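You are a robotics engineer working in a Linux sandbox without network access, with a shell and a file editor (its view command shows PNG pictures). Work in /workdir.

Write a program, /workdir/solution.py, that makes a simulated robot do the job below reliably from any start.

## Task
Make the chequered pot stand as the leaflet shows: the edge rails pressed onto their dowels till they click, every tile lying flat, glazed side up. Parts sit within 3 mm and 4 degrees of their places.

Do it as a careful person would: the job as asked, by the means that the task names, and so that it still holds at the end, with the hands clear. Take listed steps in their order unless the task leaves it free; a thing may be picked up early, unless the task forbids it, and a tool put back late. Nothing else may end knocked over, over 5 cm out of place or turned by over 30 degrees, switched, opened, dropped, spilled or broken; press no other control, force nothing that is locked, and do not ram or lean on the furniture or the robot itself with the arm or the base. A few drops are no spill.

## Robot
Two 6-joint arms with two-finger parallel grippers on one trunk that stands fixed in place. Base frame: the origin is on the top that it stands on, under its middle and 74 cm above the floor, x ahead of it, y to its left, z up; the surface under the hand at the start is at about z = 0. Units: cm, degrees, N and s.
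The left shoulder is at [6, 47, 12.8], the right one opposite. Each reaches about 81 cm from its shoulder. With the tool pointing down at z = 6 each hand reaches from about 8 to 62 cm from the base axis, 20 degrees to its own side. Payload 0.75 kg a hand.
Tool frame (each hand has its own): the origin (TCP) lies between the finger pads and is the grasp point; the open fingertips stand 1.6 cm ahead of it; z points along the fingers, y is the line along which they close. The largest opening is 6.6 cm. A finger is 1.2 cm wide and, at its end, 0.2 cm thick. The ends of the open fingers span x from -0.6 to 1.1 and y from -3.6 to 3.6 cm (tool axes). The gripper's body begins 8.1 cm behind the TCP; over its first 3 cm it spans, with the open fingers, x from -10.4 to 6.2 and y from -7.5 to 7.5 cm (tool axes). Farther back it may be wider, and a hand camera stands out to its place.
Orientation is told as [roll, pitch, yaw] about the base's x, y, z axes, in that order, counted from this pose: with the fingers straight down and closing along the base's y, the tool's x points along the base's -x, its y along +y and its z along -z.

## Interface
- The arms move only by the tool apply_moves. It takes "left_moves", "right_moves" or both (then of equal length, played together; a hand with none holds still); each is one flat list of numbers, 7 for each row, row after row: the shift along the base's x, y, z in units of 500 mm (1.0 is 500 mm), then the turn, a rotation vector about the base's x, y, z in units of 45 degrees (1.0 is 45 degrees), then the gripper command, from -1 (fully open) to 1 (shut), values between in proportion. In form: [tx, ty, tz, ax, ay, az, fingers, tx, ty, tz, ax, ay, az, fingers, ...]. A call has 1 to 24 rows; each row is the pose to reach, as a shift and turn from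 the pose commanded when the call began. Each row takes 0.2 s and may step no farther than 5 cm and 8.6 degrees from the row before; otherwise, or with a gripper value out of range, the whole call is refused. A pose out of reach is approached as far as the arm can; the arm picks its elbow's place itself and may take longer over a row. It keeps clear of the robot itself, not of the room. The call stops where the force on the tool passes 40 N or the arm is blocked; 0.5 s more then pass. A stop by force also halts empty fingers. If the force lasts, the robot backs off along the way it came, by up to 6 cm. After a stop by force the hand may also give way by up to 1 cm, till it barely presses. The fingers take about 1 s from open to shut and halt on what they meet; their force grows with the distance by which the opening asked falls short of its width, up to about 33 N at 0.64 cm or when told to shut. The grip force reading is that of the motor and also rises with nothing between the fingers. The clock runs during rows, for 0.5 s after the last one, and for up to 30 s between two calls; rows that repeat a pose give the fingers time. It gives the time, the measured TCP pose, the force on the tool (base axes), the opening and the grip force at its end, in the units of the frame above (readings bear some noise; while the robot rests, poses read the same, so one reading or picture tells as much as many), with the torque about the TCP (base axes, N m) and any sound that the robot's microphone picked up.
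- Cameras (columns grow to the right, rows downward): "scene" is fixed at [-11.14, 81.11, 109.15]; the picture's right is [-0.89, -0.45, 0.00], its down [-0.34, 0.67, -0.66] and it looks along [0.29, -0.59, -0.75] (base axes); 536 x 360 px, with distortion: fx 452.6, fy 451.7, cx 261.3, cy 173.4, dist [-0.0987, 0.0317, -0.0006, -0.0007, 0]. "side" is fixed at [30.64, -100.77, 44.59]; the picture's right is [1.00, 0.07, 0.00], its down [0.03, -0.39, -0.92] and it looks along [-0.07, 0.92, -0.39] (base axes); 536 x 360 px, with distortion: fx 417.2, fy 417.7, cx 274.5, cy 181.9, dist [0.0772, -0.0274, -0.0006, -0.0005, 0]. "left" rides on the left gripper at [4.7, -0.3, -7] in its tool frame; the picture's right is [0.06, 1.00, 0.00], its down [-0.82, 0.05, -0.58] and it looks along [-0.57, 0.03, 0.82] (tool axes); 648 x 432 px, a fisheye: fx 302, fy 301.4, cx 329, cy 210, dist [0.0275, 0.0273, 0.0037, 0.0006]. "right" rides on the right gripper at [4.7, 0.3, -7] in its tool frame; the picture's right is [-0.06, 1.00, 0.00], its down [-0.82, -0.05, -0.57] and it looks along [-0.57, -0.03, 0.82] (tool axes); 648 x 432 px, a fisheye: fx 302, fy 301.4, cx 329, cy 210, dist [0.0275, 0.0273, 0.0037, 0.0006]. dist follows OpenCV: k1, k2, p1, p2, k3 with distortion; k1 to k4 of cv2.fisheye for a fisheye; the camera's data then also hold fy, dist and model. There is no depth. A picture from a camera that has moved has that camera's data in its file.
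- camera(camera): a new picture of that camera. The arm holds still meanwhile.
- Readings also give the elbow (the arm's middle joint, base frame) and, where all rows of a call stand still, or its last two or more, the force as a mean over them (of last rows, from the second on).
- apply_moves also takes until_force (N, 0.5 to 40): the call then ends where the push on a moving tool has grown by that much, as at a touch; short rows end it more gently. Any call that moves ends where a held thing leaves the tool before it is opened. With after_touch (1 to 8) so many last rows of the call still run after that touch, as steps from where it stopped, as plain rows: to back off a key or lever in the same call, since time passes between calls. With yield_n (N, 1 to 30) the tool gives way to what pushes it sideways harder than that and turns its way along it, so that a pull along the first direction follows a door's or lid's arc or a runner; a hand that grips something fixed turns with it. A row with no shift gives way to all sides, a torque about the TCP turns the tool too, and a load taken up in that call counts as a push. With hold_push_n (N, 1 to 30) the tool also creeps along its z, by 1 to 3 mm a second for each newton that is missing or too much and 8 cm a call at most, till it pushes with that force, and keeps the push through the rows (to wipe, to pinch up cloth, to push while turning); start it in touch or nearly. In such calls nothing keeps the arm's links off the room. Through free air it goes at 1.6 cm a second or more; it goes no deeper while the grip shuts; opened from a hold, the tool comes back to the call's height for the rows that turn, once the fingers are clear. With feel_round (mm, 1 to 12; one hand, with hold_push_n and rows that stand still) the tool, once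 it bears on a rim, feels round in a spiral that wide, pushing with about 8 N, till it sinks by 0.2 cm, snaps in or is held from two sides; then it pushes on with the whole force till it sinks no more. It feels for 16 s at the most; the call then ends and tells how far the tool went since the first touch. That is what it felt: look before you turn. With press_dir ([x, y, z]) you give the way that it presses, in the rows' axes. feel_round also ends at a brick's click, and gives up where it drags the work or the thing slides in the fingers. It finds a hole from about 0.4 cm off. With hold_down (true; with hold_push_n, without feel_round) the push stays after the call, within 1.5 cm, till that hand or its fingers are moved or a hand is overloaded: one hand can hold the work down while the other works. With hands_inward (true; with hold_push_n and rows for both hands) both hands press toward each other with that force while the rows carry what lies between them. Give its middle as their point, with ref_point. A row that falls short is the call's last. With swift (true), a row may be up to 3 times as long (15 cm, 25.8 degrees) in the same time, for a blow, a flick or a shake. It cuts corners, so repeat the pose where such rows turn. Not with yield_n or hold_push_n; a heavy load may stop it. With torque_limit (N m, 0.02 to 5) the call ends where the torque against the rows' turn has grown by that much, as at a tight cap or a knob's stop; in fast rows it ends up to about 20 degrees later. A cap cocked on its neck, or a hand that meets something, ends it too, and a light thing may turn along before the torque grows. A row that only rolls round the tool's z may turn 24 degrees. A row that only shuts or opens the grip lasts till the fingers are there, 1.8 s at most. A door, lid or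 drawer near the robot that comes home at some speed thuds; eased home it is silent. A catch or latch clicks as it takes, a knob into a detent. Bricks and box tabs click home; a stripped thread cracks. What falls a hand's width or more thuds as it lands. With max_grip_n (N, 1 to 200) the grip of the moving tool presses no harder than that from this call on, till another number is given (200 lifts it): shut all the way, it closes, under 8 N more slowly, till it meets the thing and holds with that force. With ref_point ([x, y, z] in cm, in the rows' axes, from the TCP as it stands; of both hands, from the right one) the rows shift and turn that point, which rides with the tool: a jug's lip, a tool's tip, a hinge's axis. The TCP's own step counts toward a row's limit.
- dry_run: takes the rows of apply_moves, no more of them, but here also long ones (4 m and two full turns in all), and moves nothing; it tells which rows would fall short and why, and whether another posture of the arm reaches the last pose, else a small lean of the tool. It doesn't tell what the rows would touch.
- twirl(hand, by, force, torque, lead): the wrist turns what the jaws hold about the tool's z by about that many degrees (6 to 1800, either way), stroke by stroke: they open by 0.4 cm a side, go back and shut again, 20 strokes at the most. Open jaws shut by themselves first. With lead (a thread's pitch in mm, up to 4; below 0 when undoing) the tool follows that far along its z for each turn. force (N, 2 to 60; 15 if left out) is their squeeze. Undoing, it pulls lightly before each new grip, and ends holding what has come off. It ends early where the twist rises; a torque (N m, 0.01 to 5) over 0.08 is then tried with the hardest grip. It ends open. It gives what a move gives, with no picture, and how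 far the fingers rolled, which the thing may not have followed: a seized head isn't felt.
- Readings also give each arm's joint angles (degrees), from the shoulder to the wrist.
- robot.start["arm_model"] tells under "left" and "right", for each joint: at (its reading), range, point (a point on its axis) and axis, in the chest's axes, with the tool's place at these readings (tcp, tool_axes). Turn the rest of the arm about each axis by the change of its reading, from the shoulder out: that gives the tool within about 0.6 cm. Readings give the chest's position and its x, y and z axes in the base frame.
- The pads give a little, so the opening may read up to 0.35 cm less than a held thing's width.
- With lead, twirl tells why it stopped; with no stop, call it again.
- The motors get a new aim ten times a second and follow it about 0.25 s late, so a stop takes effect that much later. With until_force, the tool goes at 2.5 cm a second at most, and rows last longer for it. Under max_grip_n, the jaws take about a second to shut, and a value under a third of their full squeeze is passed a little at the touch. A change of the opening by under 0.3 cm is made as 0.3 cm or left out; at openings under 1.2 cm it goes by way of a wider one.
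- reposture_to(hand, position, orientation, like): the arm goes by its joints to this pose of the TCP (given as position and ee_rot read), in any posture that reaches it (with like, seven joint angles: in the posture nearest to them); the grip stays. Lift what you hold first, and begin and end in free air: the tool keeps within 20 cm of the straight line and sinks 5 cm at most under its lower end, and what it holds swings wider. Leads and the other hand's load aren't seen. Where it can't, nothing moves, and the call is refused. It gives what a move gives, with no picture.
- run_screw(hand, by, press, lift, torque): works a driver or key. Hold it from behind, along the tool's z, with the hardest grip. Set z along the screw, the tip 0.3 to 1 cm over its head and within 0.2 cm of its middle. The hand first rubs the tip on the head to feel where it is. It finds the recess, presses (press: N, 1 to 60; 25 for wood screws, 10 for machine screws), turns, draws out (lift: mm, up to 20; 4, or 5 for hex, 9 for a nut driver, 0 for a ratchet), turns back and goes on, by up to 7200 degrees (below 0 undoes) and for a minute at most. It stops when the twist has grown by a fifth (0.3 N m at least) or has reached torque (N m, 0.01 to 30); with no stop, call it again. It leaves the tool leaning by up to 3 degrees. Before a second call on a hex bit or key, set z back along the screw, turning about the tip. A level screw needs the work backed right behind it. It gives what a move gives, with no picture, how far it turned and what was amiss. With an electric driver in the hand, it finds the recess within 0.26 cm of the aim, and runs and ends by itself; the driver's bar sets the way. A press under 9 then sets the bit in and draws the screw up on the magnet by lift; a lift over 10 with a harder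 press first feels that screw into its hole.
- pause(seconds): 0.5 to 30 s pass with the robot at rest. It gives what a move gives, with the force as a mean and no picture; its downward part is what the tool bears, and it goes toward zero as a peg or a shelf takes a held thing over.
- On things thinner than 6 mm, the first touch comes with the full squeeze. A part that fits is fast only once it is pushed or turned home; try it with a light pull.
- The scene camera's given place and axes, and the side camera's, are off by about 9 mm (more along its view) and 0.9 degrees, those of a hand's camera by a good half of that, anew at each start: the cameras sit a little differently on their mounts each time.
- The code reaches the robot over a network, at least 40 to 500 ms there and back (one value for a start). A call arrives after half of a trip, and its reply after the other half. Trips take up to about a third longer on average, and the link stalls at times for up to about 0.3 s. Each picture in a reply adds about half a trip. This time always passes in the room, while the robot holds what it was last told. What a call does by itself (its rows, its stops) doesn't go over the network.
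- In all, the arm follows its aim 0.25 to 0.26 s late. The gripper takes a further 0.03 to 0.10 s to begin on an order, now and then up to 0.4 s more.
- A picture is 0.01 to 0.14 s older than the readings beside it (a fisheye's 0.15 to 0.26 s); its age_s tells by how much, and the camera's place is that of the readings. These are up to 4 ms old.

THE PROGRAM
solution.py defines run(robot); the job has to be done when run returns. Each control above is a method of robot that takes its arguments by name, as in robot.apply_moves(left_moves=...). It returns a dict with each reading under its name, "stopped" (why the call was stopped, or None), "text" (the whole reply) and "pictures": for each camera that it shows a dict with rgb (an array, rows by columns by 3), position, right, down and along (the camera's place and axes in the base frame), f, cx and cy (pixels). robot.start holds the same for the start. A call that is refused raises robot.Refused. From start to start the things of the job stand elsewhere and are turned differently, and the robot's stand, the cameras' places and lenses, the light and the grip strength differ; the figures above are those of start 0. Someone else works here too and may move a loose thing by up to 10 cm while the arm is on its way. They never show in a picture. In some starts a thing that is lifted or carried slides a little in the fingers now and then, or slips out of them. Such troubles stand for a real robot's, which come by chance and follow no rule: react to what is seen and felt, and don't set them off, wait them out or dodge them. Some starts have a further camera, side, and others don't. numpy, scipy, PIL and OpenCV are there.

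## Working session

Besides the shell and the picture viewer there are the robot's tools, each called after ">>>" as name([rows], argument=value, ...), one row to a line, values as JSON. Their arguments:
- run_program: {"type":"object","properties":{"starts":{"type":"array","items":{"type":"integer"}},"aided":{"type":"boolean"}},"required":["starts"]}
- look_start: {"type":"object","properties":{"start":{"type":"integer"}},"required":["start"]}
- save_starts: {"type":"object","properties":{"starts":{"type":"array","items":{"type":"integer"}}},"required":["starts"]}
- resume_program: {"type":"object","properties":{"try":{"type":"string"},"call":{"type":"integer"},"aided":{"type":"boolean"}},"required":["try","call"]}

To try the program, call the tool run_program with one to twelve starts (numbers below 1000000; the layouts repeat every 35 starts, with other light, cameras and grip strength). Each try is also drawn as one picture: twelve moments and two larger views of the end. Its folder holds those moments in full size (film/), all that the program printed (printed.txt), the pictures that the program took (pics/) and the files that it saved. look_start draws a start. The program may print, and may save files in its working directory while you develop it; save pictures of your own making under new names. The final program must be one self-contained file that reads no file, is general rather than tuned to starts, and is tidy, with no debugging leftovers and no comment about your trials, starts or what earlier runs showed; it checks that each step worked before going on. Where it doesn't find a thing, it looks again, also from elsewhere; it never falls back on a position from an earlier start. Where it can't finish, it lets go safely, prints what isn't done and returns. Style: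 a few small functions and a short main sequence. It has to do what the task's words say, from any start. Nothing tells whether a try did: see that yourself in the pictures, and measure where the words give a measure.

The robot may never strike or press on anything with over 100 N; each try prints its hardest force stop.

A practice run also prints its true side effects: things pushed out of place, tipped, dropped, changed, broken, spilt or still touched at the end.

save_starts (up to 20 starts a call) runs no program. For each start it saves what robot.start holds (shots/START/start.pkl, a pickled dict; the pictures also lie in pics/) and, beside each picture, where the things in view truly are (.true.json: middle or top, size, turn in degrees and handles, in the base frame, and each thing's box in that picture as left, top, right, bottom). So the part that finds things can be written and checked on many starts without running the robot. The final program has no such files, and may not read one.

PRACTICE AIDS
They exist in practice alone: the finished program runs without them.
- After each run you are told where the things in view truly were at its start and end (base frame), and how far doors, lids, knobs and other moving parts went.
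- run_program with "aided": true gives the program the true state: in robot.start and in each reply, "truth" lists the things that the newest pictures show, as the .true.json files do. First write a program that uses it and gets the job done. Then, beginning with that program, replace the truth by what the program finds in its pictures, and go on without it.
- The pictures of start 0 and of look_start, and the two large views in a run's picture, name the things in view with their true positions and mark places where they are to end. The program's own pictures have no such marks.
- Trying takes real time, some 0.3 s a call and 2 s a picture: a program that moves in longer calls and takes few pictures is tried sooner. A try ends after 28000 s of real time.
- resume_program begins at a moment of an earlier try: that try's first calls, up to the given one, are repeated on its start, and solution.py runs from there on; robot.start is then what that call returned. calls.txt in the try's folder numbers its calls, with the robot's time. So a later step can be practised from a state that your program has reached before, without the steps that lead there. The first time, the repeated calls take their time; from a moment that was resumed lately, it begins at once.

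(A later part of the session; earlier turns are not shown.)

>>> run_program(starts=[60,61,62,63,64,65,66,67], aided=true)

```text
start 60: the program ran to its end; ended at 1434 s after 705 calls; force stops 0; side effects: none; picture: runs/031_start60/film.png
truly, at the start (base frame, cm): blue tile middle [21.0, 39.9, 1.8], turned 79.0 degrees; green tile middle [32.9, 47.6, 1.4], turned 140.0 degrees; blue tile middle [10.2, -5.2, 0.6], turned 154.0 degrees; green tile middle [19.4, -24.2, 1.8], turned -108.0 degrees; blue tile middle [34.8, 37.7, 1.8], turned 166.0 degrees; green tile middle [43.6, -39.6, 1.8], turned 150.0 degrees; blue tile middle [32.5, -27.5, 1.8], turned -87.0 degrees; green tile middle [21.0, 8.7, 1.8], turned 103.0 degrees; blue tile middle [32.5, 25.5, 1.8], turned -91.0 degrees; green tile middle [32.5, -19.5, 1.8], turned -92.0 degrees; blue tile middle [3.9, -27.1, 0.6], turned 71.0 degrees; green tile middle [12.5, 20.4, 0.6], turned -146.0 degrees; long edge rail middle [41.5, 32.8, 1.8], turned -90.0 degrees; long edge rail middle [47.0, 32.8, 1.8], turned -90.0 degrees; short edge rail middle [41.5, -27.0, 1.8], turned 0.0 degrees; short edge rail middle [47.0, -27.0, 1.8], turned 0.0 degrees
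truly, at the end (base frame, cm): blue tile middle [36.8, 7.7, 3.4], turned -89.0 degrees; green tile middle [31.6, 7.5, 3.4], turned 92.0 degrees; blue tile middle [31.7, 2.4, 3.4], turned -179.0 degrees; green tile middle [31.8, -2.9, 3.4], turned -89.0 degrees; blue tile middle [41.9, 13.0, 3.4], turned -179.0 degrees; green tile middle [36.9, 2.4, 3.4], turned -89.0 degrees; blue tile middle [37.0, -2.8, 3.4], turned 1.0 degrees; green tile middle [42.0, 7.7, 3.4], turned -179.0 degrees; blue tile middle [31.4, 12.8, 3.4], turned -89.0 degrees; green tile middle [42.2, -2.6, 3.4], turned -89.0 degrees; blue tile middle [42.2, 2.6, 3.4], turned -179.0 degrees; green tile middle [36.6, 12.8, 3.4], turned -89.0 degrees; long edge rail middle [45.7, 5.3, 3.4], turned -89.0 degrees; long edge rail middle [28.0, 4.8, 3.4], turned -89.0 degrees; short edge rail middle [36.6, 16.5, 3.4], turned 91.0 degrees; short edge rail middle [37.1, -6.4, 3.4], turned 91.0 degrees

start 61: the program ran to its end; ended at 1177 s after 643 calls; force stops 0; side effects: none; picture: runs/031_start61/film.png
truly, at the start (base frame, cm): blue tile middle [16.5, 14.6, 0.6], turned -179.0 degrees; green tile middle [36.3, 35.6, 1.8], turned -173.0 degrees; blue tile middle [18.8, -3.2, 1.8], turned 143.0 degrees; green tile middle [28.6, -48.4, 1.8], turned -123.0 degrees; blue tile middle [32.5, 23.5, 1.8], turned -88.0 degrees; green tile middle [38.7, -51.2, 1.5], turned 39.0 degrees; blue tile middle [32.5, -37.5, 1.8], turned -87.0 degrees; green tile middle [14.3, 31.9, 0.6], turned 96.0 degrees; blue tile middle [32.5, 15.5, 1.8], turned -91.0 degrees; green tile middle [31.6, -27.4, 1.8], turned -22.0 degrees; blue tile middle [18.8, -28.3, 1.8], turned 139.0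 degrees; green tile middle [25.3, 36.3, 1.7], turned 65.0 degrees; long edge rail middle [41.5, 22.8, 1.8], turned -90.0 degrees; long edge rail middle [47.0, 22.8, 1.8], turned -90.0 degrees; short edge rail middle [41.5, -37.0, 1.8], turned 0.0 degrees; short edge rail middle [47.0, -37.0, 1.8], turned 0.0 degrees
truly, at the end (base frame, cm): blue tile middle [41.8, 2.7, 3.4], turned -180.0 degrees; green tile middle [36.6, 2.7, 3.4], turned 90.0 degrees; blue tile middle [36.6, -12.8, 3.4], turned 90.0 degrees; green tile middle [31.5, -12.9, 3.4], turned -90.0 degrees; blue tile middle [31.4, -7.7, 3.4], turned 90.0 degrees; green tile middle [36.6, -7.6, 3.4], turned 90.0 degrees; blue tile middle [41.9, -7.6, 3.4], turned -90.0 degrees; green tile middle [41.8, -2.4, 3.4], turned -90.0 degrees; blue tile middle [31.4, 2.8, 3.4], turned -90.0 degrees; green tile middle [41.8, -12.8, 3.4], turned 180.0 degrees; blue tile middle [36.5, -2.4, 3.4], turned 0.0 degrees; green tile middle [31.4, -2.5, 3.4], turned 0.0 degrees; long edge rail middle [45.5, -5.0, 3.4], turned -90.0 degrees; long edge rail middle [27.7, -5.0, 3.4], turned -90.0 degrees; short edge rail middle [36.6, 6.5, 3.4], turned 90.0 degrees; short edge rail middle [36.6, -16.5, 3.4], turned 90.0 degrees

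start 62: the program ran to its end; ended at 1386 s after 696 calls; force stops 0; side effects: none; picture: runs/031_start62/film.png
truly, at the start (base frame, cm): blue tile middle [18.4, 11.2, 1.6], turned -29.0 degrees; green tile middle [34.9, 46.6, 1.6], turned -15.0 degrees; blue tile middle [17.8, -3.8, 1.4], turned 79.0 degrees; green tile middle [23.3, -19.5, 1.8], turned -122.0 degrees; blue tile middle [33.7, 36.9, 1.8], turned -61.0 degrees; green tile middle [33.0, -39.0, 1.8], turned 60.0 degrees; blue tile middle [31.2, -30.2, 1.8], turned 10.0 degrees; green tile middle [16.8, 36.1, 1.3], turned -148.0 degrees; blue tile middle [32.5, 25.5, 1.8], turned -91.0 degrees; green tile middle [32.4, -16.7, 1.8], turned 170.0 degrees; blue tile middle [25.7, -41.0, 1.5], turned 175.0 degrees; green tile middle [8.0, 18.4, 0.6], turned 78.0 degrees; long edge rail middle [41.5, 32.8, 1.8], turned -90.0 degrees; long edge rail middle [47.0, 32.8, 1.8], turned -90.0 degrees; short edge rail middle [41.5, -27.0, 1.8], turned 0.0 degrees; short edge rail middle [47.0, -27.0, 1.8], turned 0.0 degrees
truly, at the end (base frame, cm): blue tile middle [31.6, 13.1, 3.4], turned 0.0 degrees; green tile middle [31.5, 7.9, 3.4], turned -90.0 degrees; blue tile middle [31.5, 2.8, 3.4], turned -180.0 degrees; green tile middle [41.9, 7.9, 3.4], turned 91.0 degrees; blue tile middle [36.8, 8.0, 3.4], turned -90.0 degrees; green tile middle [41.9, -2.5, 3.4], turned 90.0 degrees; blue tile middle [42.0, 2.8, 3.4], turned 0.0 degrees; green tile middle [36.7, 13.2, 3.4], turned -90.0 degrees; blue tile middle [41.9, 13.2, 3.4], turned -90.0 degrees; green tile middle [31.5, -2.5, 3.4], turned -180.0 degrees; blue tile middle [36.8, -2.5, 3.4], turned -180.0 degrees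; green tile middle [36.7, 2.7, 3.4], turned 90.0 degrees; long edge rail middle [45.6, 5.3, 3.4], turned -90.0 degrees; long edge rail middle [27.8, 5.3, 3.4], turned -90.0 degrees; short edge rail middle [36.7, 16.8, 3.4], turned 90.0 degrees; short edge rail middle [36.7, -6.2, 3.4], turned 90.0 degrees

start 63: the program ran to its end; ended at 1220 s after 606 calls; force stops 0; side effects: none; picture: runs/031_start63/film.png
truly, at the start (base frame, cm): blue tile middle [4.5, 28.4, 0.6], turned 74.0 degrees; green tile middle [32.5, 31.5, 1.8], turned -86.0 degrees; blue tile middle [20.1, -7.1, 1.8], turned -155.0 degrees; green tile middle [19.2, -29.3, 1.8], turned -81.0 degrees; blue tile middle [32.5, 23.5, 1.8], turned -87.0 degrees; green tile middle [33.9, -50.5, 1.6], turned -128.0 degrees; blue tile middle [31.7, -40.2, 1.8], turned 25.0 degrees; green tile middle [24.8, 29.7, 1.8], turned -141.0 degrees; blue tile middle [32.5, 15.5, 1.8], turned -91.0 degrees; green tile middle [32.5, -29.5, 1.8], turned -92.0 degrees; blue tile middle [20.9, -44.8, 1.8], turned 68.0 degrees; green tile middle [16.9, 16.8, 1.3], turned -15.0 degrees; long edge rail middle [41.5, 22.8, 1.8], turned -90.0 degrees; long edge rail middle [47.0, 22.8, 1.8], turned -90.0 degrees; short edge rail middle [41.5, -37.0, 1.8], turned 0.0 degrees; short edge rail middle [47.0, -37.0, 1.8], turned 0.0 degrees
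truly, at the end (base frame, cm): blue tile middle [36.4, -2.5, 3.4], turned -88.0 degrees; green tile middle [31.3, -2.7, 3.4], turned -179.0 degrees; blue tile middle [41.8, -7.5, 3.4], turned -88.0 degrees; green tile middle [31.6, -13.1, 3.4], turned -88.0 degrees; blue tile middle [31.2, 2.5, 3.4], turned -88.0 degrees; green tile middle [36.6, -7.7, 3.4], turned 2.0 degrees; blue tile middle [31.5, -7.9, 3.4], turned 92.0 degrees; green tile middle [36.3, 2.6, 3.4], turned -178.0 degrees; blue tile middle [41.6, 2.8, 3.4], turned -88.0 degrees; green tile middle [41.9, -12.8, 3.4], turned -88.0 degrees; blue tile middle [36.8, -13.0, 3.4], turned -88.0 degrees; green tile middle [41.6, -2.4, 3.4], turned 92.0 degrees; long edge rail middle [45.5, -4.9, 3.4], turned -88.0 degrees; long edge rail middle [27.7, -5.4, 3.4], turned -88.0 degrees; short edge rail middle [36.2, 6.4, 3.4], turned 92.0 degrees; short edge rail middle [36.9, -16.6, 3.4], turned 92.0 degrees

start 64: the program ran to its end; ended at 1329 s after 606 calls; force stops 0; side effects: none; picture: runs/031_start64/film.png
truly, at the start (base frame, cm): blue tile middle [12.9, 11.3, 0.6], turned -59.0 degrees; green tile middle [33.3, 36.9, 1.5], turned -84.0 degrees; blue tile middle [18.7, -11.1, 1.7], turned 98.0 degrees; green tile middle [15.9, -25.7, 1.2], turned 129.0 degrees; blue tile middle [32.5, 23.5, 1.8], turned -88.0 degrees; green tile middle [44.7, -49.9, 1.8], turned -107.0 degrees; blue tile middle [33.1, -42.7, 1.8], turned -32.0 degrees; green tile middle [5.9, 23.1, 0.6], turned 143.0 degrees; blue tile middle [32.5, 15.5, 1.8], turned -91.0 degrees; green tile middle [32.5, -29.5, 1.8], turned -92.0 degrees; blue tile middle [26.6, -51.3, 1.4], turned 170.0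 degrees; green tile middle [21.5, 4.5, 1.8], turned -123.0 degrees; long edge rail middle [41.5, 22.8, 1.8], turned -90.0 degrees; long edge rail middle [47.0, 22.8, 1.8], turned -90.0 degrees; short edge rail middle [41.5, -37.0, 1.8], turned 0.0 degrees; short edge rail middle [47.0, -37.0, 1.8], turned 0.0 degrees
truly, at the end (base frame, cm): blue tile middle [36.5, -2.5, 3.4], turned 90.0 degrees; green tile middle [31.3, -2.4, 3.4], turned -180.0 degrees; blue tile middle [36.5, -12.8, 3.4], turned 90.0 degrees; green tile middle [41.7, -2.4, 3.4], turned 0.0 degrees; blue tile middle [41.7, 2.8, 3.4], turned -90.0 degrees; green tile middle [31.3, -12.8, 3.4], turned -90.0 degrees; blue tile middle [31.3, -7.7, 3.4], turned 0.0 degrees; green tile middle [36.5, 2.8, 3.4], turned 90.0 degrees; blue tile middle [31.3, 2.8, 3.4], turned 0.0 degrees; green tile middle [41.7, -12.8, 3.4], turned -90.0 degrees; blue tile middle [41.8, -7.6, 3.4], turned -180.0 degrees; green tile middle [36.5, -7.6, 3.4], turned -179.0 degrees; long edge rail middle [45.4, -5.0, 3.4], turned -90.0 degrees; long edge rail middle [27.6, -5.0, 3.4], turned -90.0 degrees; short edge rail middle [36.5, 6.5, 3.4], turned 90.0 degrees; short edge rail middle [36.6, -16.5, 3.4], turned 90.0 degrees

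start 65: the program ran to its end; ended at 1288 s after 670 calls; force stops 0; side effects: none; picture: runs/031_start65/film.png
truly, at the start (base frame, cm): blue tile middle [19.2, 6.1, 1.8], turned -76.0 degrees; green tile middle [35.4, 30.2, 1.8], turned -51.0 degrees; blue tile middle [22.5, -11.1, 1.8], turned -93.0 degrees; green tile middle [22.4, -24.4, 1.8], turned 20.0 degrees; blue tile middle [35.6, 22.3, 1.8], turned -178.0 degrees; green tile middle [41.9, -49.0, 1.8], turned 180.0 degrees; blue tile middle [33.6, -45.9, 1.8], turned 24.0 degrees; green tile middle [17.9, 15.6, 1.5], turned 111.0 degrees; blue tile middle [32.5, 15.5, 1.8], turned -91.0 degrees; green tile middle [32.5, -29.5, 1.8], turned -92.0 degrees; blue tile middle [9.3, -27.0, 0.6], turned -170.0 degrees; green tile middle [17.6, 36.5, 1.3], turned 151.0 degrees; long edge rail middle [41.5, 22.8, 1.8], turned -90.0 degrees; long edge rail middle [47.0, 22.8, 1.8], turned -90.0 degrees; short edge rail middle [41.5, -37.0, 1.8], turned 0.0 degrees; short edge rail middle [47.0, -37.0, 1.8], turned 0.0 degrees
truly, at the end (base frame, cm): blue tile middle [41.8, 2.8, 3.4], turned -90.0 degrees; green tile middle [31.4, -2.5, 3.4], turned -90.0 degrees; blue tile middle [31.4, -7.7, 3.4], turned -90.0 degrees; green tile middle [31.4, -12.8, 3.4], turned 0.0 degrees; blue tile middle [31.3, 2.8, 3.4], turned -180.0 degrees; green tile middle [25.3, -11.7, 3.2], turned 0.0 degrees; blue tile middle [41.8, -7.6, 3.4], turned 90.0 degrees; green tile middle [36.6, 2.8, 3.4], turned -179.0 degrees; blue tile middle [36.6, -2.4, 3.4], turned 90.0 degrees; green tile middle [41.8, -12.8, 3.4], turned -90.0 degrees; blue tile middle [36.6, -12.9, 3.4], turned -180.0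 degrees; green tile middle [41.8, -2.4, 3.4], turned -90.0 degrees; long edge rail middle [27.7, -5.0, 3.4], turned -90.0 degrees; long edge rail middle [45.5, -5.0, 3.4], turned -90.0 degrees; short edge rail middle [36.6, 6.5, 3.4], turned 90.0 degrees; short edge rail middle [36.6, -16.5, 3.4], turned 90.0 degrees

start 66: the program ran to its end; ended at 1219 s after 650 calls; force stops 0; side effects: none; picture: runs/031_start66/film.png
truly, at the start (base frame, cm): blue tile middle [20.7, 38.4, 1.8], turned 151.0 degrees; green tile middle [33.2, 44.4, 1.8], turned 106.0 degrees; blue tile middle [24.5, -30.6, 1.8], turned -55.0 degrees; green tile middle [8.6, -18.5, 0.6], turned 13.0 degrees; blue tile middle [32.5, 33.5, 1.8], turned -88.0 degrees; green tile middle [40.6, -41.2, 1.5], turned 21.0 degrees; blue tile middle [32.1, -41.1, 1.4], turned 179.0 degrees; green tile middle [24.4, 22.2, 1.8], turned -83.0 degrees; blue tile middle [36.4, 26.0, 1.8], turned 92.0 degrees; green tile middle [32.5, -19.5, 1.8], turned -92.0 degrees; blue tile middle [21.7, -4.6, 1.8], turned 52.0 degrees; green tile middle [17.5, 25.8, 1.3], turned 88.0 degrees; long edge rail middle [41.5, 32.8, 1.8], turned -90.0 degrees; long edge rail middle [47.0, 32.8, 1.8], turned -90.0 degrees; short edge rail middle [41.5, -27.0, 1.8], turned 0.0 degrees; short edge rail middle [47.0, -27.0, 1.8], turned 0.0 degrees
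truly, at the end (base frame, cm): blue tile middle [36.7, 7.8, 3.4], turned -179.0 degrees; green tile middle [36.6, 13.0, 3.4], turned 91.0 degrees; blue tile middle [36.9, -2.7, 3.4], turned 1.0 degrees; green tile middle [42.0, -2.5, 3.4], turned -179.0 degrees; blue tile middle [41.9, 13.1, 3.4], turned -89.0 degrees; green tile middle [31.6, -2.6, 3.4], turned -179.0 degrees; blue tile middle [42.0, 2.6, 3.4], turned -89.0 degrees; green tile middle [41.9, 7.8, 3.4], turned 91.0 degrees; blue tile middle [31.4, 13.0, 3.4], turned 91.0 degrees; green tile middle [36.7, 2.5, 3.4], turned -89.0 degrees; blue tile middle [31.5, 2.5, 3.4], turned 91.0 degrees; green tile middle [31.5, 7.7, 3.4], turned 91.0 degrees; long edge rail middle [45.6, 5.3, 3.4], turned -89.0 degrees; long edge rail middle [27.8, 5.1, 3.4], turned -89.0 degrees; short edge rail middle [36.6, 16.7, 3.4], turned 91.0 degrees; short edge rail middle [36.9, -6.3, 3.4], turned 91.0 degrees

start 67: the program ran to its end; ended at 1187 s after 634 calls; force stops 0; side effects: none; picture: runs/031_start67/film.png
truly, at the start (base frame, cm): blue tile middle [20.6, 5.0, 1.8], turned 52.0 degrees; green tile middle [32.5, 31.5, 1.8], turned -86.0 degrees; blue tile middle [17.7, -22.9, 1.5], turned -125.0 degrees; green tile middle [21.8, -4.4, 1.8], turned 79.0 degrees; blue tile middle [34.4, 16.1, 1.8], turned 107.0 degrees; green tile middle [37.5, -50.3, 1.7], turned -11.0 degrees; blue tile middle [35.4, -40.4, 1.8], turned 139.0 degrees; green tile middle [20.8, 12.9, 1.8], turned 89.0 degrees; blue tile middle [52.0, 28.3, 1.5], turned -4.0 degrees; green tile middle [32.5, -29.5, 1.8], turned -92.0 degrees; blue tile middle [23.5, -38.5, 1.8], turned -55.0 degrees;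 green tile middle [18.8, 32.2, 1.7], turned -113.0 degrees; long edge rail middle [41.5, 22.8, 1.8], turned -90.0 degrees; long edge rail middle [47.0, 22.8, 1.8], turned -90.0 degrees; short edge rail middle [41.5, -37.0, 1.8], turned 0.0 degrees; short edge rail middle [47.0, -37.0, 1.8], turned 0.0 degrees
truly, at the end (base frame, cm): blue tile middle [36.8, -1.9, 3.4], turned 180.0 degrees; green tile middle [36.8, 3.3, 3.4], turned -180.0 degrees; blue tile middle [42.0, -7.1, 3.4], turned -90.0 degrees; green tile middle [42.0, -12.3, 3.4], turned 90.0 degrees; blue tile middle [42.0, 3.3, 3.4], turned 90.0 degrees; green tile middle [31.6, -12.3, 3.4], turned 90.0 degrees; blue tile middle [31.6, -7.1, 3.4], turned 180.0 degrees; green tile middle [42.0, -1.9, 3.4], turned 180.0 degrees; blue tile middle [31.6, 3.3, 3.4], turned 180.0 degrees; green tile middle [36.8, -7.1, 3.4], turned -90.0 degrees; blue tile middle [36.7, -12.3, 3.4], turned 0.0 degrees; green tile middle [31.6, -1.9, 3.4], turned 0.0 degrees; long edge rail middle [45.7, -4.5, 3.4], turned -90.0 degrees; long edge rail middle [27.9, -4.5, 3.4], turned 90.0 degrees; short edge rail middle [36.8, 7.0, 3.4], turned -90.0 degrees; short edge rail middle [36.8, -16.0, 3.4], turned 90.0 degrees
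```

```bash
cd /workdir; ls; cat mk.sh; cat sh.sh; wc -l src/*.py
```

```text
__pycache__
ba.py
ba2.py
ba3.py
ba4.py
ba5.py
dow.py
ed.py
exp
fitboard.py
fitfinger.py
hid.py
hid2.py
jd.py
jd2.py
leaf.py
mk.sh
off.py
out.txt
pics
recs.pkl
recs2.pkl
recs3.pkl
recs4.pkl
recs5.pkl
runs
sh.py
sh.sh
shots
solution.py
src
src_023
src_026
src_027
src_028
src_029
src_030
st.py
st59.pkl
start0
straight.py
t1.py
t2.py
t3.py
tools.py
v
vis0.py
vis1.py
vt.py
#!/bin/bash
# mk.sh [extra files]: build solution.py
cd /workdir; cat src/{a_geometry,b_vision,b2_find,c_arm,d_scene,e_pick,f_fit,g_main}.py "$@" > solution.py; python3 -m py_compile solution.py && wc -l solution.py
#!/bin/bash
# sh.sh run : short story of a run
grep -E 'PRINT|DROPPED|STUDY|TIPPED|SWUNG|RIGHTED|TURN|NUDGED|sink False|Trace|pressed|JOB|look_round|held changed' runs/$1/out.txt | sed "s/'blue': 6, 'green': 6, //; s/; the commanded pose is now the measured one//; s/np.float64//g; s/PRINT Setback://" | grep -v 'dev drop' | cut -c1-${2:-170}
  112 src/a_geometry.py
  162 src/b2_find.py
  295 src/b_vision.py
  159 src/c_arm.py
  295 src/d_scene.py
  360 src/e_pick.py
  207 src/f_fit.py
  125 src/g_main.py
 1715 total
```

```bash
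cd /workdir; ./sh.sh 031_start65 | tail -80
```

```text
[340 639.9] DROPPED blue [-8.62  5.65  4.95] 9
[346 650.3]  look_round left [28.  0. 45.] {'green': 6}
[348 654.8]  look_round left [38  2 90] {'blue': 1, 'green': 6}
[348 654.8] JOB left blue [27.86  0.77  4.33] tilt 3 -> [0.  2.6] lean 20 x 0.9
[373 705.6] JOB left green [17.76 15.39  1.56] tilt 17 -> [-5.2  2.6] lean 20 x 0.9
[385 729.9] DROPPED green [ 3.41 11.06  5.95] 10
[391 740.6]  look_round left [40.  7. 45.] {'green': 6}
[391 740.6] JOB left green [39.76  6.15  4.3 ] tilt 2 -> [0.  7.8] lean 0 x 0.3
[416 788.5] JOB left green [35.15 30.18  1.63] tilt 1 -> [-5.2  2.6] lean 20 x 0.9
[440 830.3] JOB left green [17.27 36.54  1.09] tilt 19 -> [5.2 2.6] lean 28 x 1.1
[469 884.5] JOB right green [ 22.   -24.65   1.68] tilt 1 -> [-5.2 -7.8] lean 20 x 0.9
[493 926.0] JOB right green [ 41.38 -49.01   2.11] tilt 2 -> [ 5.2 -7.8] lean 20 x 0.9
[505 950.5] DROPPED green [-9.89 -5.98  4.31] 14
[510 958.1]  look_round right [ 27. -12.  45.] {'green': 1}
[510 958.1] JOB right green [ 32.12 -29.81   1.72] tilt 5 -> [ 5.2 -7.8] lean 20 x 0.9
[539 1016.0]  look_round right [38 -2 90] {}
[541 1021.2]  look_round right [ 38 -20  45] {}
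[543 1024.5]  look_round right [ 42 -36  45] {}
[545 1027.9]  look_round right [ 26 -42   0] {}
[547 1032.6]  look_round right [ 18 -26  45] {'green': 1}
[547 1032.6] JOB right green [ 24.73 -12.08   4.23] tilt 14 -> [ 0.  -2.6] lean 14 x 0.7
[549 1037.2]  the green tile isn't where it was.
[554 1047.4]  look_round right [ 26. -13.  45.] {}
[556 1051.3]  look_round right [38 -2 90] {}
[558 1056.1]  look_round right [ 38 -20  45] {}
[560 1059.3]  look_round right [ 42 -36  45] {}
[562 1062.8]  look_round right [ 26 -42   0] {}
[564 1067.5]  look_round right [ 18 -26  45] {'green': 1}
[564 1067.5] JOB right green [ 24.75 -12.04   4.16] tilt 14 -> [ 0.  -2.6] lean 20 x 0.9
[566 1072.2]  the green tile isn't where it was.
[571 1082.5]  look_round right [ 26. -13.  45.] {}
[573 1086.6]  look_round right [38 -2 90] {}
[575 1091.5]  look_round right [ 38 -20  45] {}
[577 1094.9]  look_round right [ 42 -36  45] {}
[579 1098.3]  look_round right [ 26 -42   0] {}
[581 1103.2]  look_round right [ 18 -26  45] {'green': 1}
[581 1103.2] JOB right green [ 24.8  -12.     4.15] tilt 14 -> [ 0.  -2.6] lean 20 x 0.9
[583 1107.9]  the green tile isn't where it was.
[588 1118.2]  look_round right [ 26. -13.  45.] {}
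[590 1122.1]  look_round right [38 -2 90] {}
[592 1126.8]  look_round right [ 38 -20  45] {}
[594 1130.1]  look_round right [ 42 -36  45] {}
[596 1133.6]  look_round right [ 26 -42   0] {}
[598 1138.2]  look_round right [ 18 -26  45] {'green': 1}
[598 1138.2] JOB right green [ 24.96 -11.9    3.65] tilt 8 -> [ 0.  -2.6] lean 20 x 0.9
[600 1142.7]  the green tile isn't where it was.
[605 1152.6]  look_round right [ 26. -12.  45.] {}
[607 1156.8]  look_round right [38 -2 90] {}
[609 1161.4]  look_round right [ 38 -20  45] {}
[611 1164.7]  look_round right [ 42 -36  45] {}
[613 1168.1]  look_round right [ 26 -42   0] {}
[615 1172.7]  look_round right [ 18 -26  45] {'green': 1}
[615 1172.7] JOB right green [ 24.82 -12.02   4.11] tilt 13 -> [ 0.  -2.6] lean 20 x 0.9
[617 1177.4]  the green tile isn't where it was.
[622 1187.7]  look_round right [ 26. -13.  45.] {}
[624 1191.7]  look_round right [38 -2 90] {}
[626 1196.4]  look_round right [ 38 -20  45] {}
[628 1199.6]  look_round right [ 42 -36  45] {}
[630 1203.1]  look_round right [ 26 -42   0] {}
[632 1207.9]  look_round right [ 18 -26  45] {'green': 1}
[632 1207.9] JOB right green [ 25.03 -11.87   3.5 ] tilt 7 -> [ 0.  -2.6] lean 20 x 0.9
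[634 1212.5]  the green tile isn't where it was.
[639 1222.5]  look_round right [ 26. -12.  45.] {}
[641 1226.5]  look_round right [38 -2 90] {}
[643 1231.2]  look_round right [ 38 -20  45] {}
[645 1234.6]  look_round right [ 42 -36  45] {}
[647 1238.0]  look_round right [ 26 -42   0] {}
[649 1242.6]  look_round right [ 18 -26  45] {'green': 1}
[649 1242.6] JOB right green [ 24.85 -11.98   3.97] tilt 13 -> [ 0.  -2.6] lean 20 x 0.9
[651 1247.5]  the green tile isn't where it was.
[656 1258.0]  look_round right [ 26. -13.  45.] {}
[658 1262.0]  look_round right [38 -2 90] {}
[660 1266.7]  look_round right [ 38 -20  45] {}
[662 1270.1]  look_round right [ 42 -36  45] {}
[664 1273.6]  look_round right [ 26 -42   0] {}
[666 1278.2]  look_round right [ 18 -26  45] {'green': 1}
[666 1278.2] JOB right green [ 24.99 -11.95   3.7 ] tilt 9 -> [ 0.  -2.6] lean 20 x 0.9
[668 1283.0]  the green tile isn't where it was.
[668 1283.0] PRINT Giving up: the work doesn't get on.
[670 1288.1] PRINT Not done: 1 x green tile not fitted.
```

```bash
cd /workdir; cat src/a_geometry.py src/b_vision.py
```

```text
import itertools

import cv2
import numpy as np
from scipy.optimize import least_squares, linear_sum_assignment
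from scipy.spatial.transform import Rotation


def cost_of(option):
    return option[0]


def share_of(fit):
    return fit[1]


# ---------------------------------------------------------------- poses (4 x 4, cm)


def pose(position=(0, 0, 0), rotation=np.eye(3)):
    T = np.eye(4)
    T[:3, :3], T[:3, 3] = rotation, position
    return T


def shift(x=0.0, y=0.0, z=0.0):
    return pose((x, y, z))


def turn(axis, degrees):
    c, s = np.cos(np.radians(degrees)), np.sin(np.radians(degrees))
    i, j = {"x": (1, 2), "y": (2, 0), "z": (0, 1)}[axis]
    T = np.eye(4)
    T[i, i], T[i, j], T[j, i], T[j, j] = c, -s, s, c
    return T


def inv(T):
    return pose(-T[:3, :3].T @ T[:3, 3], T[:3, :3].T)


def apply(T, points):
    return np.asarray(points) @ T[:3, :3].T + T[:3, 3]


def from_vector(x):
    """Pose from a shift (cm) and a rotation vector (degrees)."""
    return pose(x[:3], Rotation.from_rotvec(x[3:], degrees=True).as_matrix())


def to_vector(T):
    return np.r_[T[:3, 3], Rotation.from_matrix(T[:3, :3]).as_rotvec(degrees=True)]


def difference(A, B):
    """Shift and turn from B to A, in the base's axes."""
    return to_vector(pose(A[:3, 3] - B[:3, 3], A[:3, :3] @ B[:3, :3].T))


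def distance(A, B):
    """How far two poses are apart as seen from above."""
    return np.linalg.norm(A[:2, 3] - B[:2, 3])


def angle(A, B):
    return np.linalg.norm(difference(A, B)[3:])


def heading(T):
    return np.degrees(np.arctan2(T[1, 0], T[0, 0]))


def tilt(T):
    return np.degrees(np.arccos(np.clip(T[2, 2], -1, 1)))


def level(x, y, z, yaw=0.0):
    return shift(x, y, z) @ turn("z", yaw)


def corners(size, centre=(0, 0, 0)):
    signs = [(x, y, z) for x in (-.5, .5) for y in (-.5, .5) for z in (-.5, .5)]
    return np.array(signs) * size + centre


# ---------------------------------------------------------------- arm kinematics

DOWN = turn("y", 180)
SHOULDER = np.array([6, 47, 12.8])
ELBOW_OFFSET, LINK, HAND = 6.0, 30.0, 20.0
JOINT_RANGE = np.array([(-175, 175), (-104, 70), (24, 178), (-175, 175), (14, 126), (-175, 175)])   # as it is used


def forward(side, q):
    """Tool pose for six joint angles; side is 1 for the left arm and -1 for the right."""
    return (pose(SHOULDER * (1, side, 1)) @ turn("z", -side * q[0]) @ turn("y", q[1])
            @ shift(ELBOW_OFFSET, 0, LINK) @ turn("y", q[2]) @ shift(z=LINK)
            @ turn("z", -side * q[3]) @ turn("y", q[4]) @ turn("z", -side * q[5]) @ shift(z=HAND))


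def joints(side, T):
    """Joint angles, elbow up, for a tool pose; the arm is straight if that is out of reach."""
    wrist = T[:3, 3] - HAND * T[:3, 2] - SHOULDER * (1, side, 1)
    upper, kink = np.hypot(ELBOW_OFFSET, LINK), np.arctan2(ELBOW_OFFSET, LINK)
    bend = np.arccos(np.clip((wrist @ wrist - upper**2 - LINK**2) / (2 * upper * LINK), -1, 1))
    slope = np.arctan2(np.hypot(*wrist[:2]), wrist[2])
    slope -= np.arctan2(LINK * np.sin(bend), upper + LINK * np.cos(bend))
    waist, shoulder, elbow = np.degrees([np.arctan2(wrist[1], wrist[0]), slope - kink, bend + kink])
    M = (turn("z", waist) @ turn("y", shoulder + elbow)).T @ T
    roll, pitch, spin = np.degrees([np.arctan2(M[1, 2], M[0, 2]), np.arccos(np.clip(M[2, 2], -1, 1)),
                                    np.arctan2(M[2, 1], -M[2, 0])])
    return np.array([-side * waist, shoulder, elbow, -side * roll, pitch, -side * spin])


# ---------------------------------------------------------------- the kit (cm, each part about its middle)

TILE = (4.8, 4.8, 1.2)
SIZE = {"blue": TILE, "green": TILE, "clay": TILE, "long": (24.8, 1.8, 1.1), "short": (15.9, 1.8, 1.1),
        "upturned long": (24.8, 1.8, 1.1), "upturned short": (15.9, 1.8, 1.1),
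        "edgewise long": (24.8, 1.1, 1.8), "edgewise short": (15.9, 1.1, 1.8)}
FALLEN = {"blue": ["clay"], "green": ["clay"], "long": ["upturned long", "edgewise long"],
          "short": ["upturned short", "edgewise short"]}        # how a part may lie with another face up
NAME = {kind: kind + (" tile" if size == TILE else " rail") for kind, size in SIZE.items()}
HOLE = {"long": 9.05, "short": 5.55}        # from a rail's middle to its holes
BOARD = (19.6, 24.8, 1.6)                   # its frame lies on its top, the handle towards -y
PITCH, RIB = 5.2, ((-.14, 0), (.14, 0), (-.14, .39), (.14, .39), (0, .5))
DOWEL, RIDGE = 1.05, .5                     # heights over the board that a rail and a tile have to pass
MAT, MAT_SIDES = 1.2, (32, 86)              # the kit is laid out on a mat, with the leaflet behind it


def is_tile(kind):
    return SIZE[kind] == TILE


def is_fallen_rail(kind):
    return not is_tile(kind) and kind not in HOLE


class Part:
    def __init__(self, kind, place):
        self.kind, self.pose, self.size = kind, place, np.array(SIZE[kind])


def leaflet_places():
    """Where each part belongs on the board, in the leaflet's order."""
    places = [Part("long", level(x, 0, .55, 90)) for x in (8.9, -8.9)]
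    places += [Part("short", level(0, y, .55)) for y in (11.5, -11.5)]
    for kind, parity in (("blue", 1), ("green", 0)):
        places += [Part(kind, level((i - 1) * PITCH, (j - 1.5) * PITCH, .6))
                   for i in range(3) for j in range(4) if (i + j) % 2 == parity]
    return places


# ---------------------------------------------------------------- edges that a camera should see

TINTS = {"wood": (1, 0, -1, 0), "rib": (-2.2, 2.3, -.1, 0), "blue": (-.25, -.75, 1, 0), "green": (-.75, 1, -.25, 0),
         "clay": (1.5, -2.25, .75, 0), "dark": (0, 0, 0, -.25), "rail": (2, -2, 0, -.08), "brass": (0, 1, -1, .08)}
FACE = {"blue": .1, "green": .05, "clay": .135}     # the least tint of a tile's upper face


def tint(rgb, name):
    """A number that is greater on the named material than round it: a weighted sum of hue and brightness."""
    total = rgb.sum(-1) + 30
    hue = rgb @ np.float32(TINTS[name][:3])
    if name == "rail":      # redder than both the yellowish board and a blue tile
        hue -= 1.4 * abs(rgb[..., 1] - rgb[..., 2])
    return hue / total + TINTS[name][3] * np.log(total)


class Edges:
    """Points on edges, with the edges' directions and the tint on their inner side."""

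    def __init__(self, points=np.zeros((0, 3)), ways=np.zeros((0, 3)), names=()):
        self.points, self.ways = points, ways
        self.names = np.broadcast_to(np.array(names, "U5"), len(points))

    def __len__(self):
        return len(self.points)

    def __getitem__(self, keep):
        return Edges(self.points[keep], self.ways[keep], self.names[keep])

    def __add__(self, other):
        return Edges(np.vstack([self.points, other.points]), np.vstack([self.ways, other.ways]),
                     np.r_[self.names, other.names])

    def named(self, name):
        return self[self.names == name]

    def moved(self, T):
        return Edges(apply(T, self.points), self.ways @ T[:3, :3].T, self.names)


def line(a, b, step, name, margin=.2):
    length = np.linalg.norm(b - a)
    count = max(int((length - 2 * margin) / step + .5), 0)
    t = margin + (np.arange(count) + .5) * (length - 2 * margin) / max(count, 1)
    return Edges(a + np.outer(t, b - a) / length, np.tile((b - a) / length, (count, 1)), name)


def circle(centre, radius, count, name):
    a = np.arange(count) * 2 * np.pi / count
    return Edges(centre + radius * np.c_[np.cos(a), np.sin(a), 0 * a], np.c_[-np.sin(a), np.cos(a), 0 * a], name)


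def outline(vertices, eye, step, name, shortest=1.5):
    """The long edges in the silhouette of a convex solid that is seen from above."""
    flat = (vertices[:, :2] - eye[:2]) / np.maximum(eye[2] - vertices[:, 2:], .1)
    hull = vertices[cv2.convexHull(flat.astype(np.float32), returnPoints=False)[:, 0]]
    return sum((line(a, b, step, name) for a, b in zip(hull, np.roll(hull, -1, 0))
                if np.linalg.norm(b - a) > shortest), Edges())


def part_edges(kind, eye, step=.3):
    if is_tile(kind):
        low, high = (.45, .6) if kind == "clay" else (-.25, .52)    # how far its colour covers the sides
        return outline(corners(TILE[:2] + (high - low,), (0, 0, (high + low) / 2)), eye, step, kind)
    if is_fallen_rail(kind):
        return outline(corners(SIZE[kind]), eye, step, "rail", 1)
    edges = outline(corners(SIZE[kind]), eye, step, "rail")
    for x in (-HOLE[kind], HOLE[kind]):
        edges += circle((x, 0, .55), .605, 20, "brass") + circle((x, 0, .55), .3, 8, "dark")
    return edges


def board_edges(fitted, eye):
    """Ribs and outline of the board, and the outlines of the parts that are fitted on it."""
    ribs = Edges()
    for x in (np.arange(4) - 1.5) * PITCH:
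        ribs += outline(np.array([(x + a, y, z) for y in (-10.4, 10.4) for a, z in RIB]), eye, .6, "rib")
    for y in (np.arange(5) - 2) * PITCH:
        ribs += outline(np.array([(x, y + a, z) for x in (-7.8, 7.8) for a, z in RIB]), eye, .6, "rib")
    sight = eye - ribs.points
    slant = abs(np.cross(sight, ribs.ways)[:, 2]) / sight[:, 2]
    rim = outline(corners(BOARD, (0, 0, -BOARD[2] / 2)), eye, .6, "wood")
    x, y, z = rim.points.T
    edges = ribs[(slant < .1) | ((slant < 1.6) & (ribs.points[:, 2] > .1))]
    edges += rim[(z > -.1) & ((abs(x) > 3.5) | (y > 0))]
    for part in fitted:
        own = part_edges(part.kind, apply(inv(part.pose), eye), .6)
        edges += own[own.points[:, 2] > .3].moved(part.pose)
    return edges


def behind(points, eye, parts):
    """Which points the parts hide from the eye."""
    hidden = np.zeros(len(points), bool)
    for part in parts:
        start, end = apply(inv(part.pose), eye), apply(inv(part.pose), points)
        span = np.where(abs(end - start) < 1e-9, 1e-9, end - start)
        half = part.size / 2 + (.08, .08, -.02)
        a, b = (-half - start) / span, (half - start) / span
        near, far = np.minimum(a, b).max(1), np.maximum(a, b).min(1)
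        own = (abs(end) < part.size / 2 + .01).all(1) & (end[:, 2] > .3)
        hidden |= (near < far) & (near < 1) & (far > 0) & ~own
    return hidden


# ---------------------------------------------------------------- pictures of the hand cameras

GAMMA = 1.6
FINGER = np.array([(1.735, 2.175, -3), (.83, .176, 1.55), (.83, -.012, 1.533), (-.133, -.019, 1.531),
                   (-1.953, .491, -3.4), (-2.7, .7, -5.4), (-3, .7, -7.5), (0, 9, -7.5), (2.9, 9, -3.8),
                   (2.6, .7, -3.9)])       # one finger's contour as the camera sees it, in the tool's frame


def finger(side, gap):
    return FINGER * (1, side, 1) + (0, side * gap / 2, 0)


def sample(image, pixels):
    flat = np.float32(pixels).reshape(len(pixels), -1, 2)
    values = cv2.remap(image, flat[..., 0], flat[..., 1], cv2.INTER_LINEAR, borderMode=cv2.BORDER_REPLICATE)
    return values.reshape(pixels.shape[:-1] + image.shape[2:])


class View:
    """A fisheye picture. Its pose is the one given with it until the arm corrects that."""

    def __init__(self, picture):
        self.image = np.float32(picture["rgb"])
        self.light = self.image**GAMMA
        u, _, v = np.linalg.svd(np.array([picture["right"], picture["down"], picture["along"]]).T)
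        self.pose = pose(picture["position"], u @ v)
        self.focal = np.array([picture["f"], picture["fy"]])
        self.centre = np.array([picture["cx"], picture["cy"]])
        self.lens = np.r_[np.array(picture["dist"])[::-1], 1]
        height, width = self.image.shape[:2]
        self.clear = np.zeros((height, width), np.uint8)
        cv2.circle(self.clear, (int(picture["cx"]), int(picture["cy"])), int(1.14 * picture["f"]), 1, -1)
        cv2.rectangle(self.clear, (0, 0), (width - 1, height - 1), 0, 9)

    def project(self, T, points):
        """Pixels of points that are given in the frame T."""
        p = apply(inv(self.pose) @ T, points)
        radius = np.hypot(p[..., 0], p[..., 1]) + 1e-9
        angle = np.arctan2(radius, p[..., 2])
        return p[..., :2] * (angle * np.polyval(self.lens, angle**2) / radius)[..., None] * self.focal + self.centre

    def mask_fingers(self, tool, gap):
        mask = np.zeros_like(self.clear)
        for side in (1, -1):
            contour = finger(side, gap)
            pixels = np.int32(self.project(tool, np.vstack(np.linspace(contour, np.roll(contour, -1, 0), 8, axis=1))))
            for piece in (pixels, pixels[:64], pixels[56:]):
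                cv2.fillPoly(mask, [piece], 1)
        self.clear[cv2.dilate(mask, np.ones((9, 9))) > 0] = 0

    def shows(self, T, points):
        pixels = np.clip(self.project(T, points), 0, np.array(self.clear.shape[::-1]) - 1).astype(int)
        return self.clear[pixels[..., 1], pixels[..., 0]] > 0

    def tint_at(self, T, points, name):
        return np.median(tint(sample(self.image, self.project(T, points)[None]), name))

    def normals(self, T, edges):
        pixels = self.project(T, edges.points)
        along = self.project(T, edges.points + .02 * edges.ways) - pixels
        along /= np.linalg.norm(along, axis=1, keepdims=True) + 1e-12
        return pixels, along, np.c_[-along[:, 1], along[:, 0]]

    def find_edges(self, T, edges, reach):
        """For each edge point the likeliest edge in the picture within reach, and how sure that is."""
        pixels, along, out = self.normals(T, edges)
        steps = np.arange(-reach - 4, reach + 4.1, .5)
        grid = (pixels[:, None, None] + steps[:, None, None] * out[:, None, None]
                + np.arange(-3, 4, 1.5)[:, None] * along[:, None, None])
        light = cv2.GaussianBlur(sample(self.light, grid).mean(2), (5, 1), 1.2)
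        slope, steps = np.linalg.norm(light[:, 10:-6] - light[:, 6:-10], axis=2), steps[8:-8]
        colour = np.zeros(light.shape[:2], np.float32)
        for name in set(edges.names):
            colour[edges.names == name] = tint(light[edges.names == name]**(1 / GAMMA), name)
        drop = colour[:, 3:-13] - colour[:, 13:-3]
        shade = np.log(light**(1 / GAMMA) + 10)     # beside a rail there may be shadow, so any change counts
        change = .13 * np.linalg.norm(shade[:, 3:-13] - shade[:, 13:-3], axis=2)
        drop = np.maximum(drop, change * (edges.names == "rail")[:, None])
        peak = np.zeros_like(slope, bool)
        peak[:, 1:-1] = (slope[:, 1:-1] >= slope[:, :-2]) & (slope[:, 1:-1] > slope[:, 2:])
        sure = peak * np.clip((drop - .02) / .06, 0, 1)
        score = peak * np.clip(drop, 0, .25) * np.sqrt(slope) * (1 - .5 * (steps / reach)**2)
        rows, best = np.arange(len(edges)), np.clip(score.argmax(1), 1, len(steps) - 2)
        a, b, c = (slope[rows, best + k] for k in (-1, 0, 1))
        offset = steps[best] + .25 * np.clip((a - c) / np.minimum(a - 2 * b + c, -1e-6), -1, 1)
        return pixels + offset[:, None] * out, out, sure[rows, best]

    def share(self, T, edges):
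        """The share of these edges that the picture shows where they should be."""
        if len(edges) < 3:
            return 0.0
        found, _, sure = self.find_edges(T, edges, 3)
        return float(np.mean(np.minimum(2 * sure, 1) * (np.linalg.norm(found - self.project(T, edges.points), axis=1) < 1.4)))

    def in_sight(self, edges_from, others=()):
        """A model for fit_edges: edges_from(eye) without what the fingers or other parts hide."""
        def model(T):
            eye = self.pose[:3, 3]
            edges = edges_from(apply(inv(T), eye))
            return edges[self.shows(T, edges.points) & ~behind(apply(T, edges.points), eye, others)]
        return model

    def plan_view(self, middle, half, z, cell=.2):
        """The picture laid on a level square; also which cells it shows, and their places."""
        steps = np.arange(-half, half, cell)
        grid = np.stack(np.broadcast_arrays(middle[0] + steps[:, None], middle[1] + steps, z), -1)
        seen = self.shows(np.eye(4), grid) & (np.linalg.norm(grid - self.pose[:3, 3], axis=2) < 2.4 * (self.pose[2, 3] - z))
        return sample(cv2.GaussianBlur(self.image, (0, 0), .8), self.project(np.eye(4), grid)), seen, grid


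def fit_edges(sights, start, spread, reaches=(12, 7, 4, 3), expected=None):
    """Move a model from start onto its edges in pictures, within a spread (cm, degrees) of the expected pose.
    A sight is a view and a function that gives the edges it shows at a pose. Returns the pose and the share found."""
    T, expected = start, start if expected is None else expected
    stiffness = 1 / np.array(spread, float)**2
    for reach in reaches:
        shown = [(view, model(T)) for view, model in sights]
        if min(len(edges) for _, edges in shown) < 10:
            return start, 0.0
        found, out, sure = map(np.concatenate, zip(*(view.find_edges(T, edges, reach) for view, edges in shown)))
        scale = max(.7, (reach - 1.5) / 2.2)

        def misfit(T):
            return ((np.vstack([view.project(T, edges.points) for view, edges in shown]) - found) * out).sum(1)

        for _ in range(4):
            r = misfit(T)
            J = np.stack([(misfit(T @ from_vector(e * 1e-3)) - r) * 1e3 for e in np.eye(6)], 1)
            w = sure / (1 + (r / scale)**2)**2 / (2 * scale)**2
            pull = J.T @ (w * r) + stiffness * to_vector(inv(expected) @ T)
            T = T @ from_vector(-np.linalg.solve(J.T @ (J * w[:, None]) + np.diag(stiffness), pull))
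    return T, np.mean([view.share(T, edges) for view, edges in shown])


def camera_mount(view, tool, gap):
    """The camera's true place on the gripper, from where it sees the fingers."""
    edges = Edges()
    for side in (1, -1):
        F = finger(side, gap)
        for a, b, step in ((0, 1, .28), (2, 3, .1), (3, 4, .3)):
            edges += line(*F[[a, b][::side]], step, "dark", .25)
    out = view.normals(tool, edges)[2][::2]
    dark = np.clip(tint(cv2.GaussianBlur(view.image, (0, 0), 2), "dark"), -1.5, -1.3)
    steps = np.arange(-1.54, 1.55, .14)
    shifts = np.stack(np.meshgrid(steps, steps, steps), -1).reshape(-1, 1, 3)
    pixels = view.project(tool, edges.points[::2] + shifts)
    best = shifts[(sample(dark, pixels - 4 * out) - sample(dark, pixels + 4 * out)).mean(1).argmax(), 0]
    seen, _ = fit_edges([(view, lambda T: edges)], tool @ pose(best), (.5, .5, .5, .35, .35, .35), (8, 4, 3), tool)
    return inv(seen) @ view.pose
```

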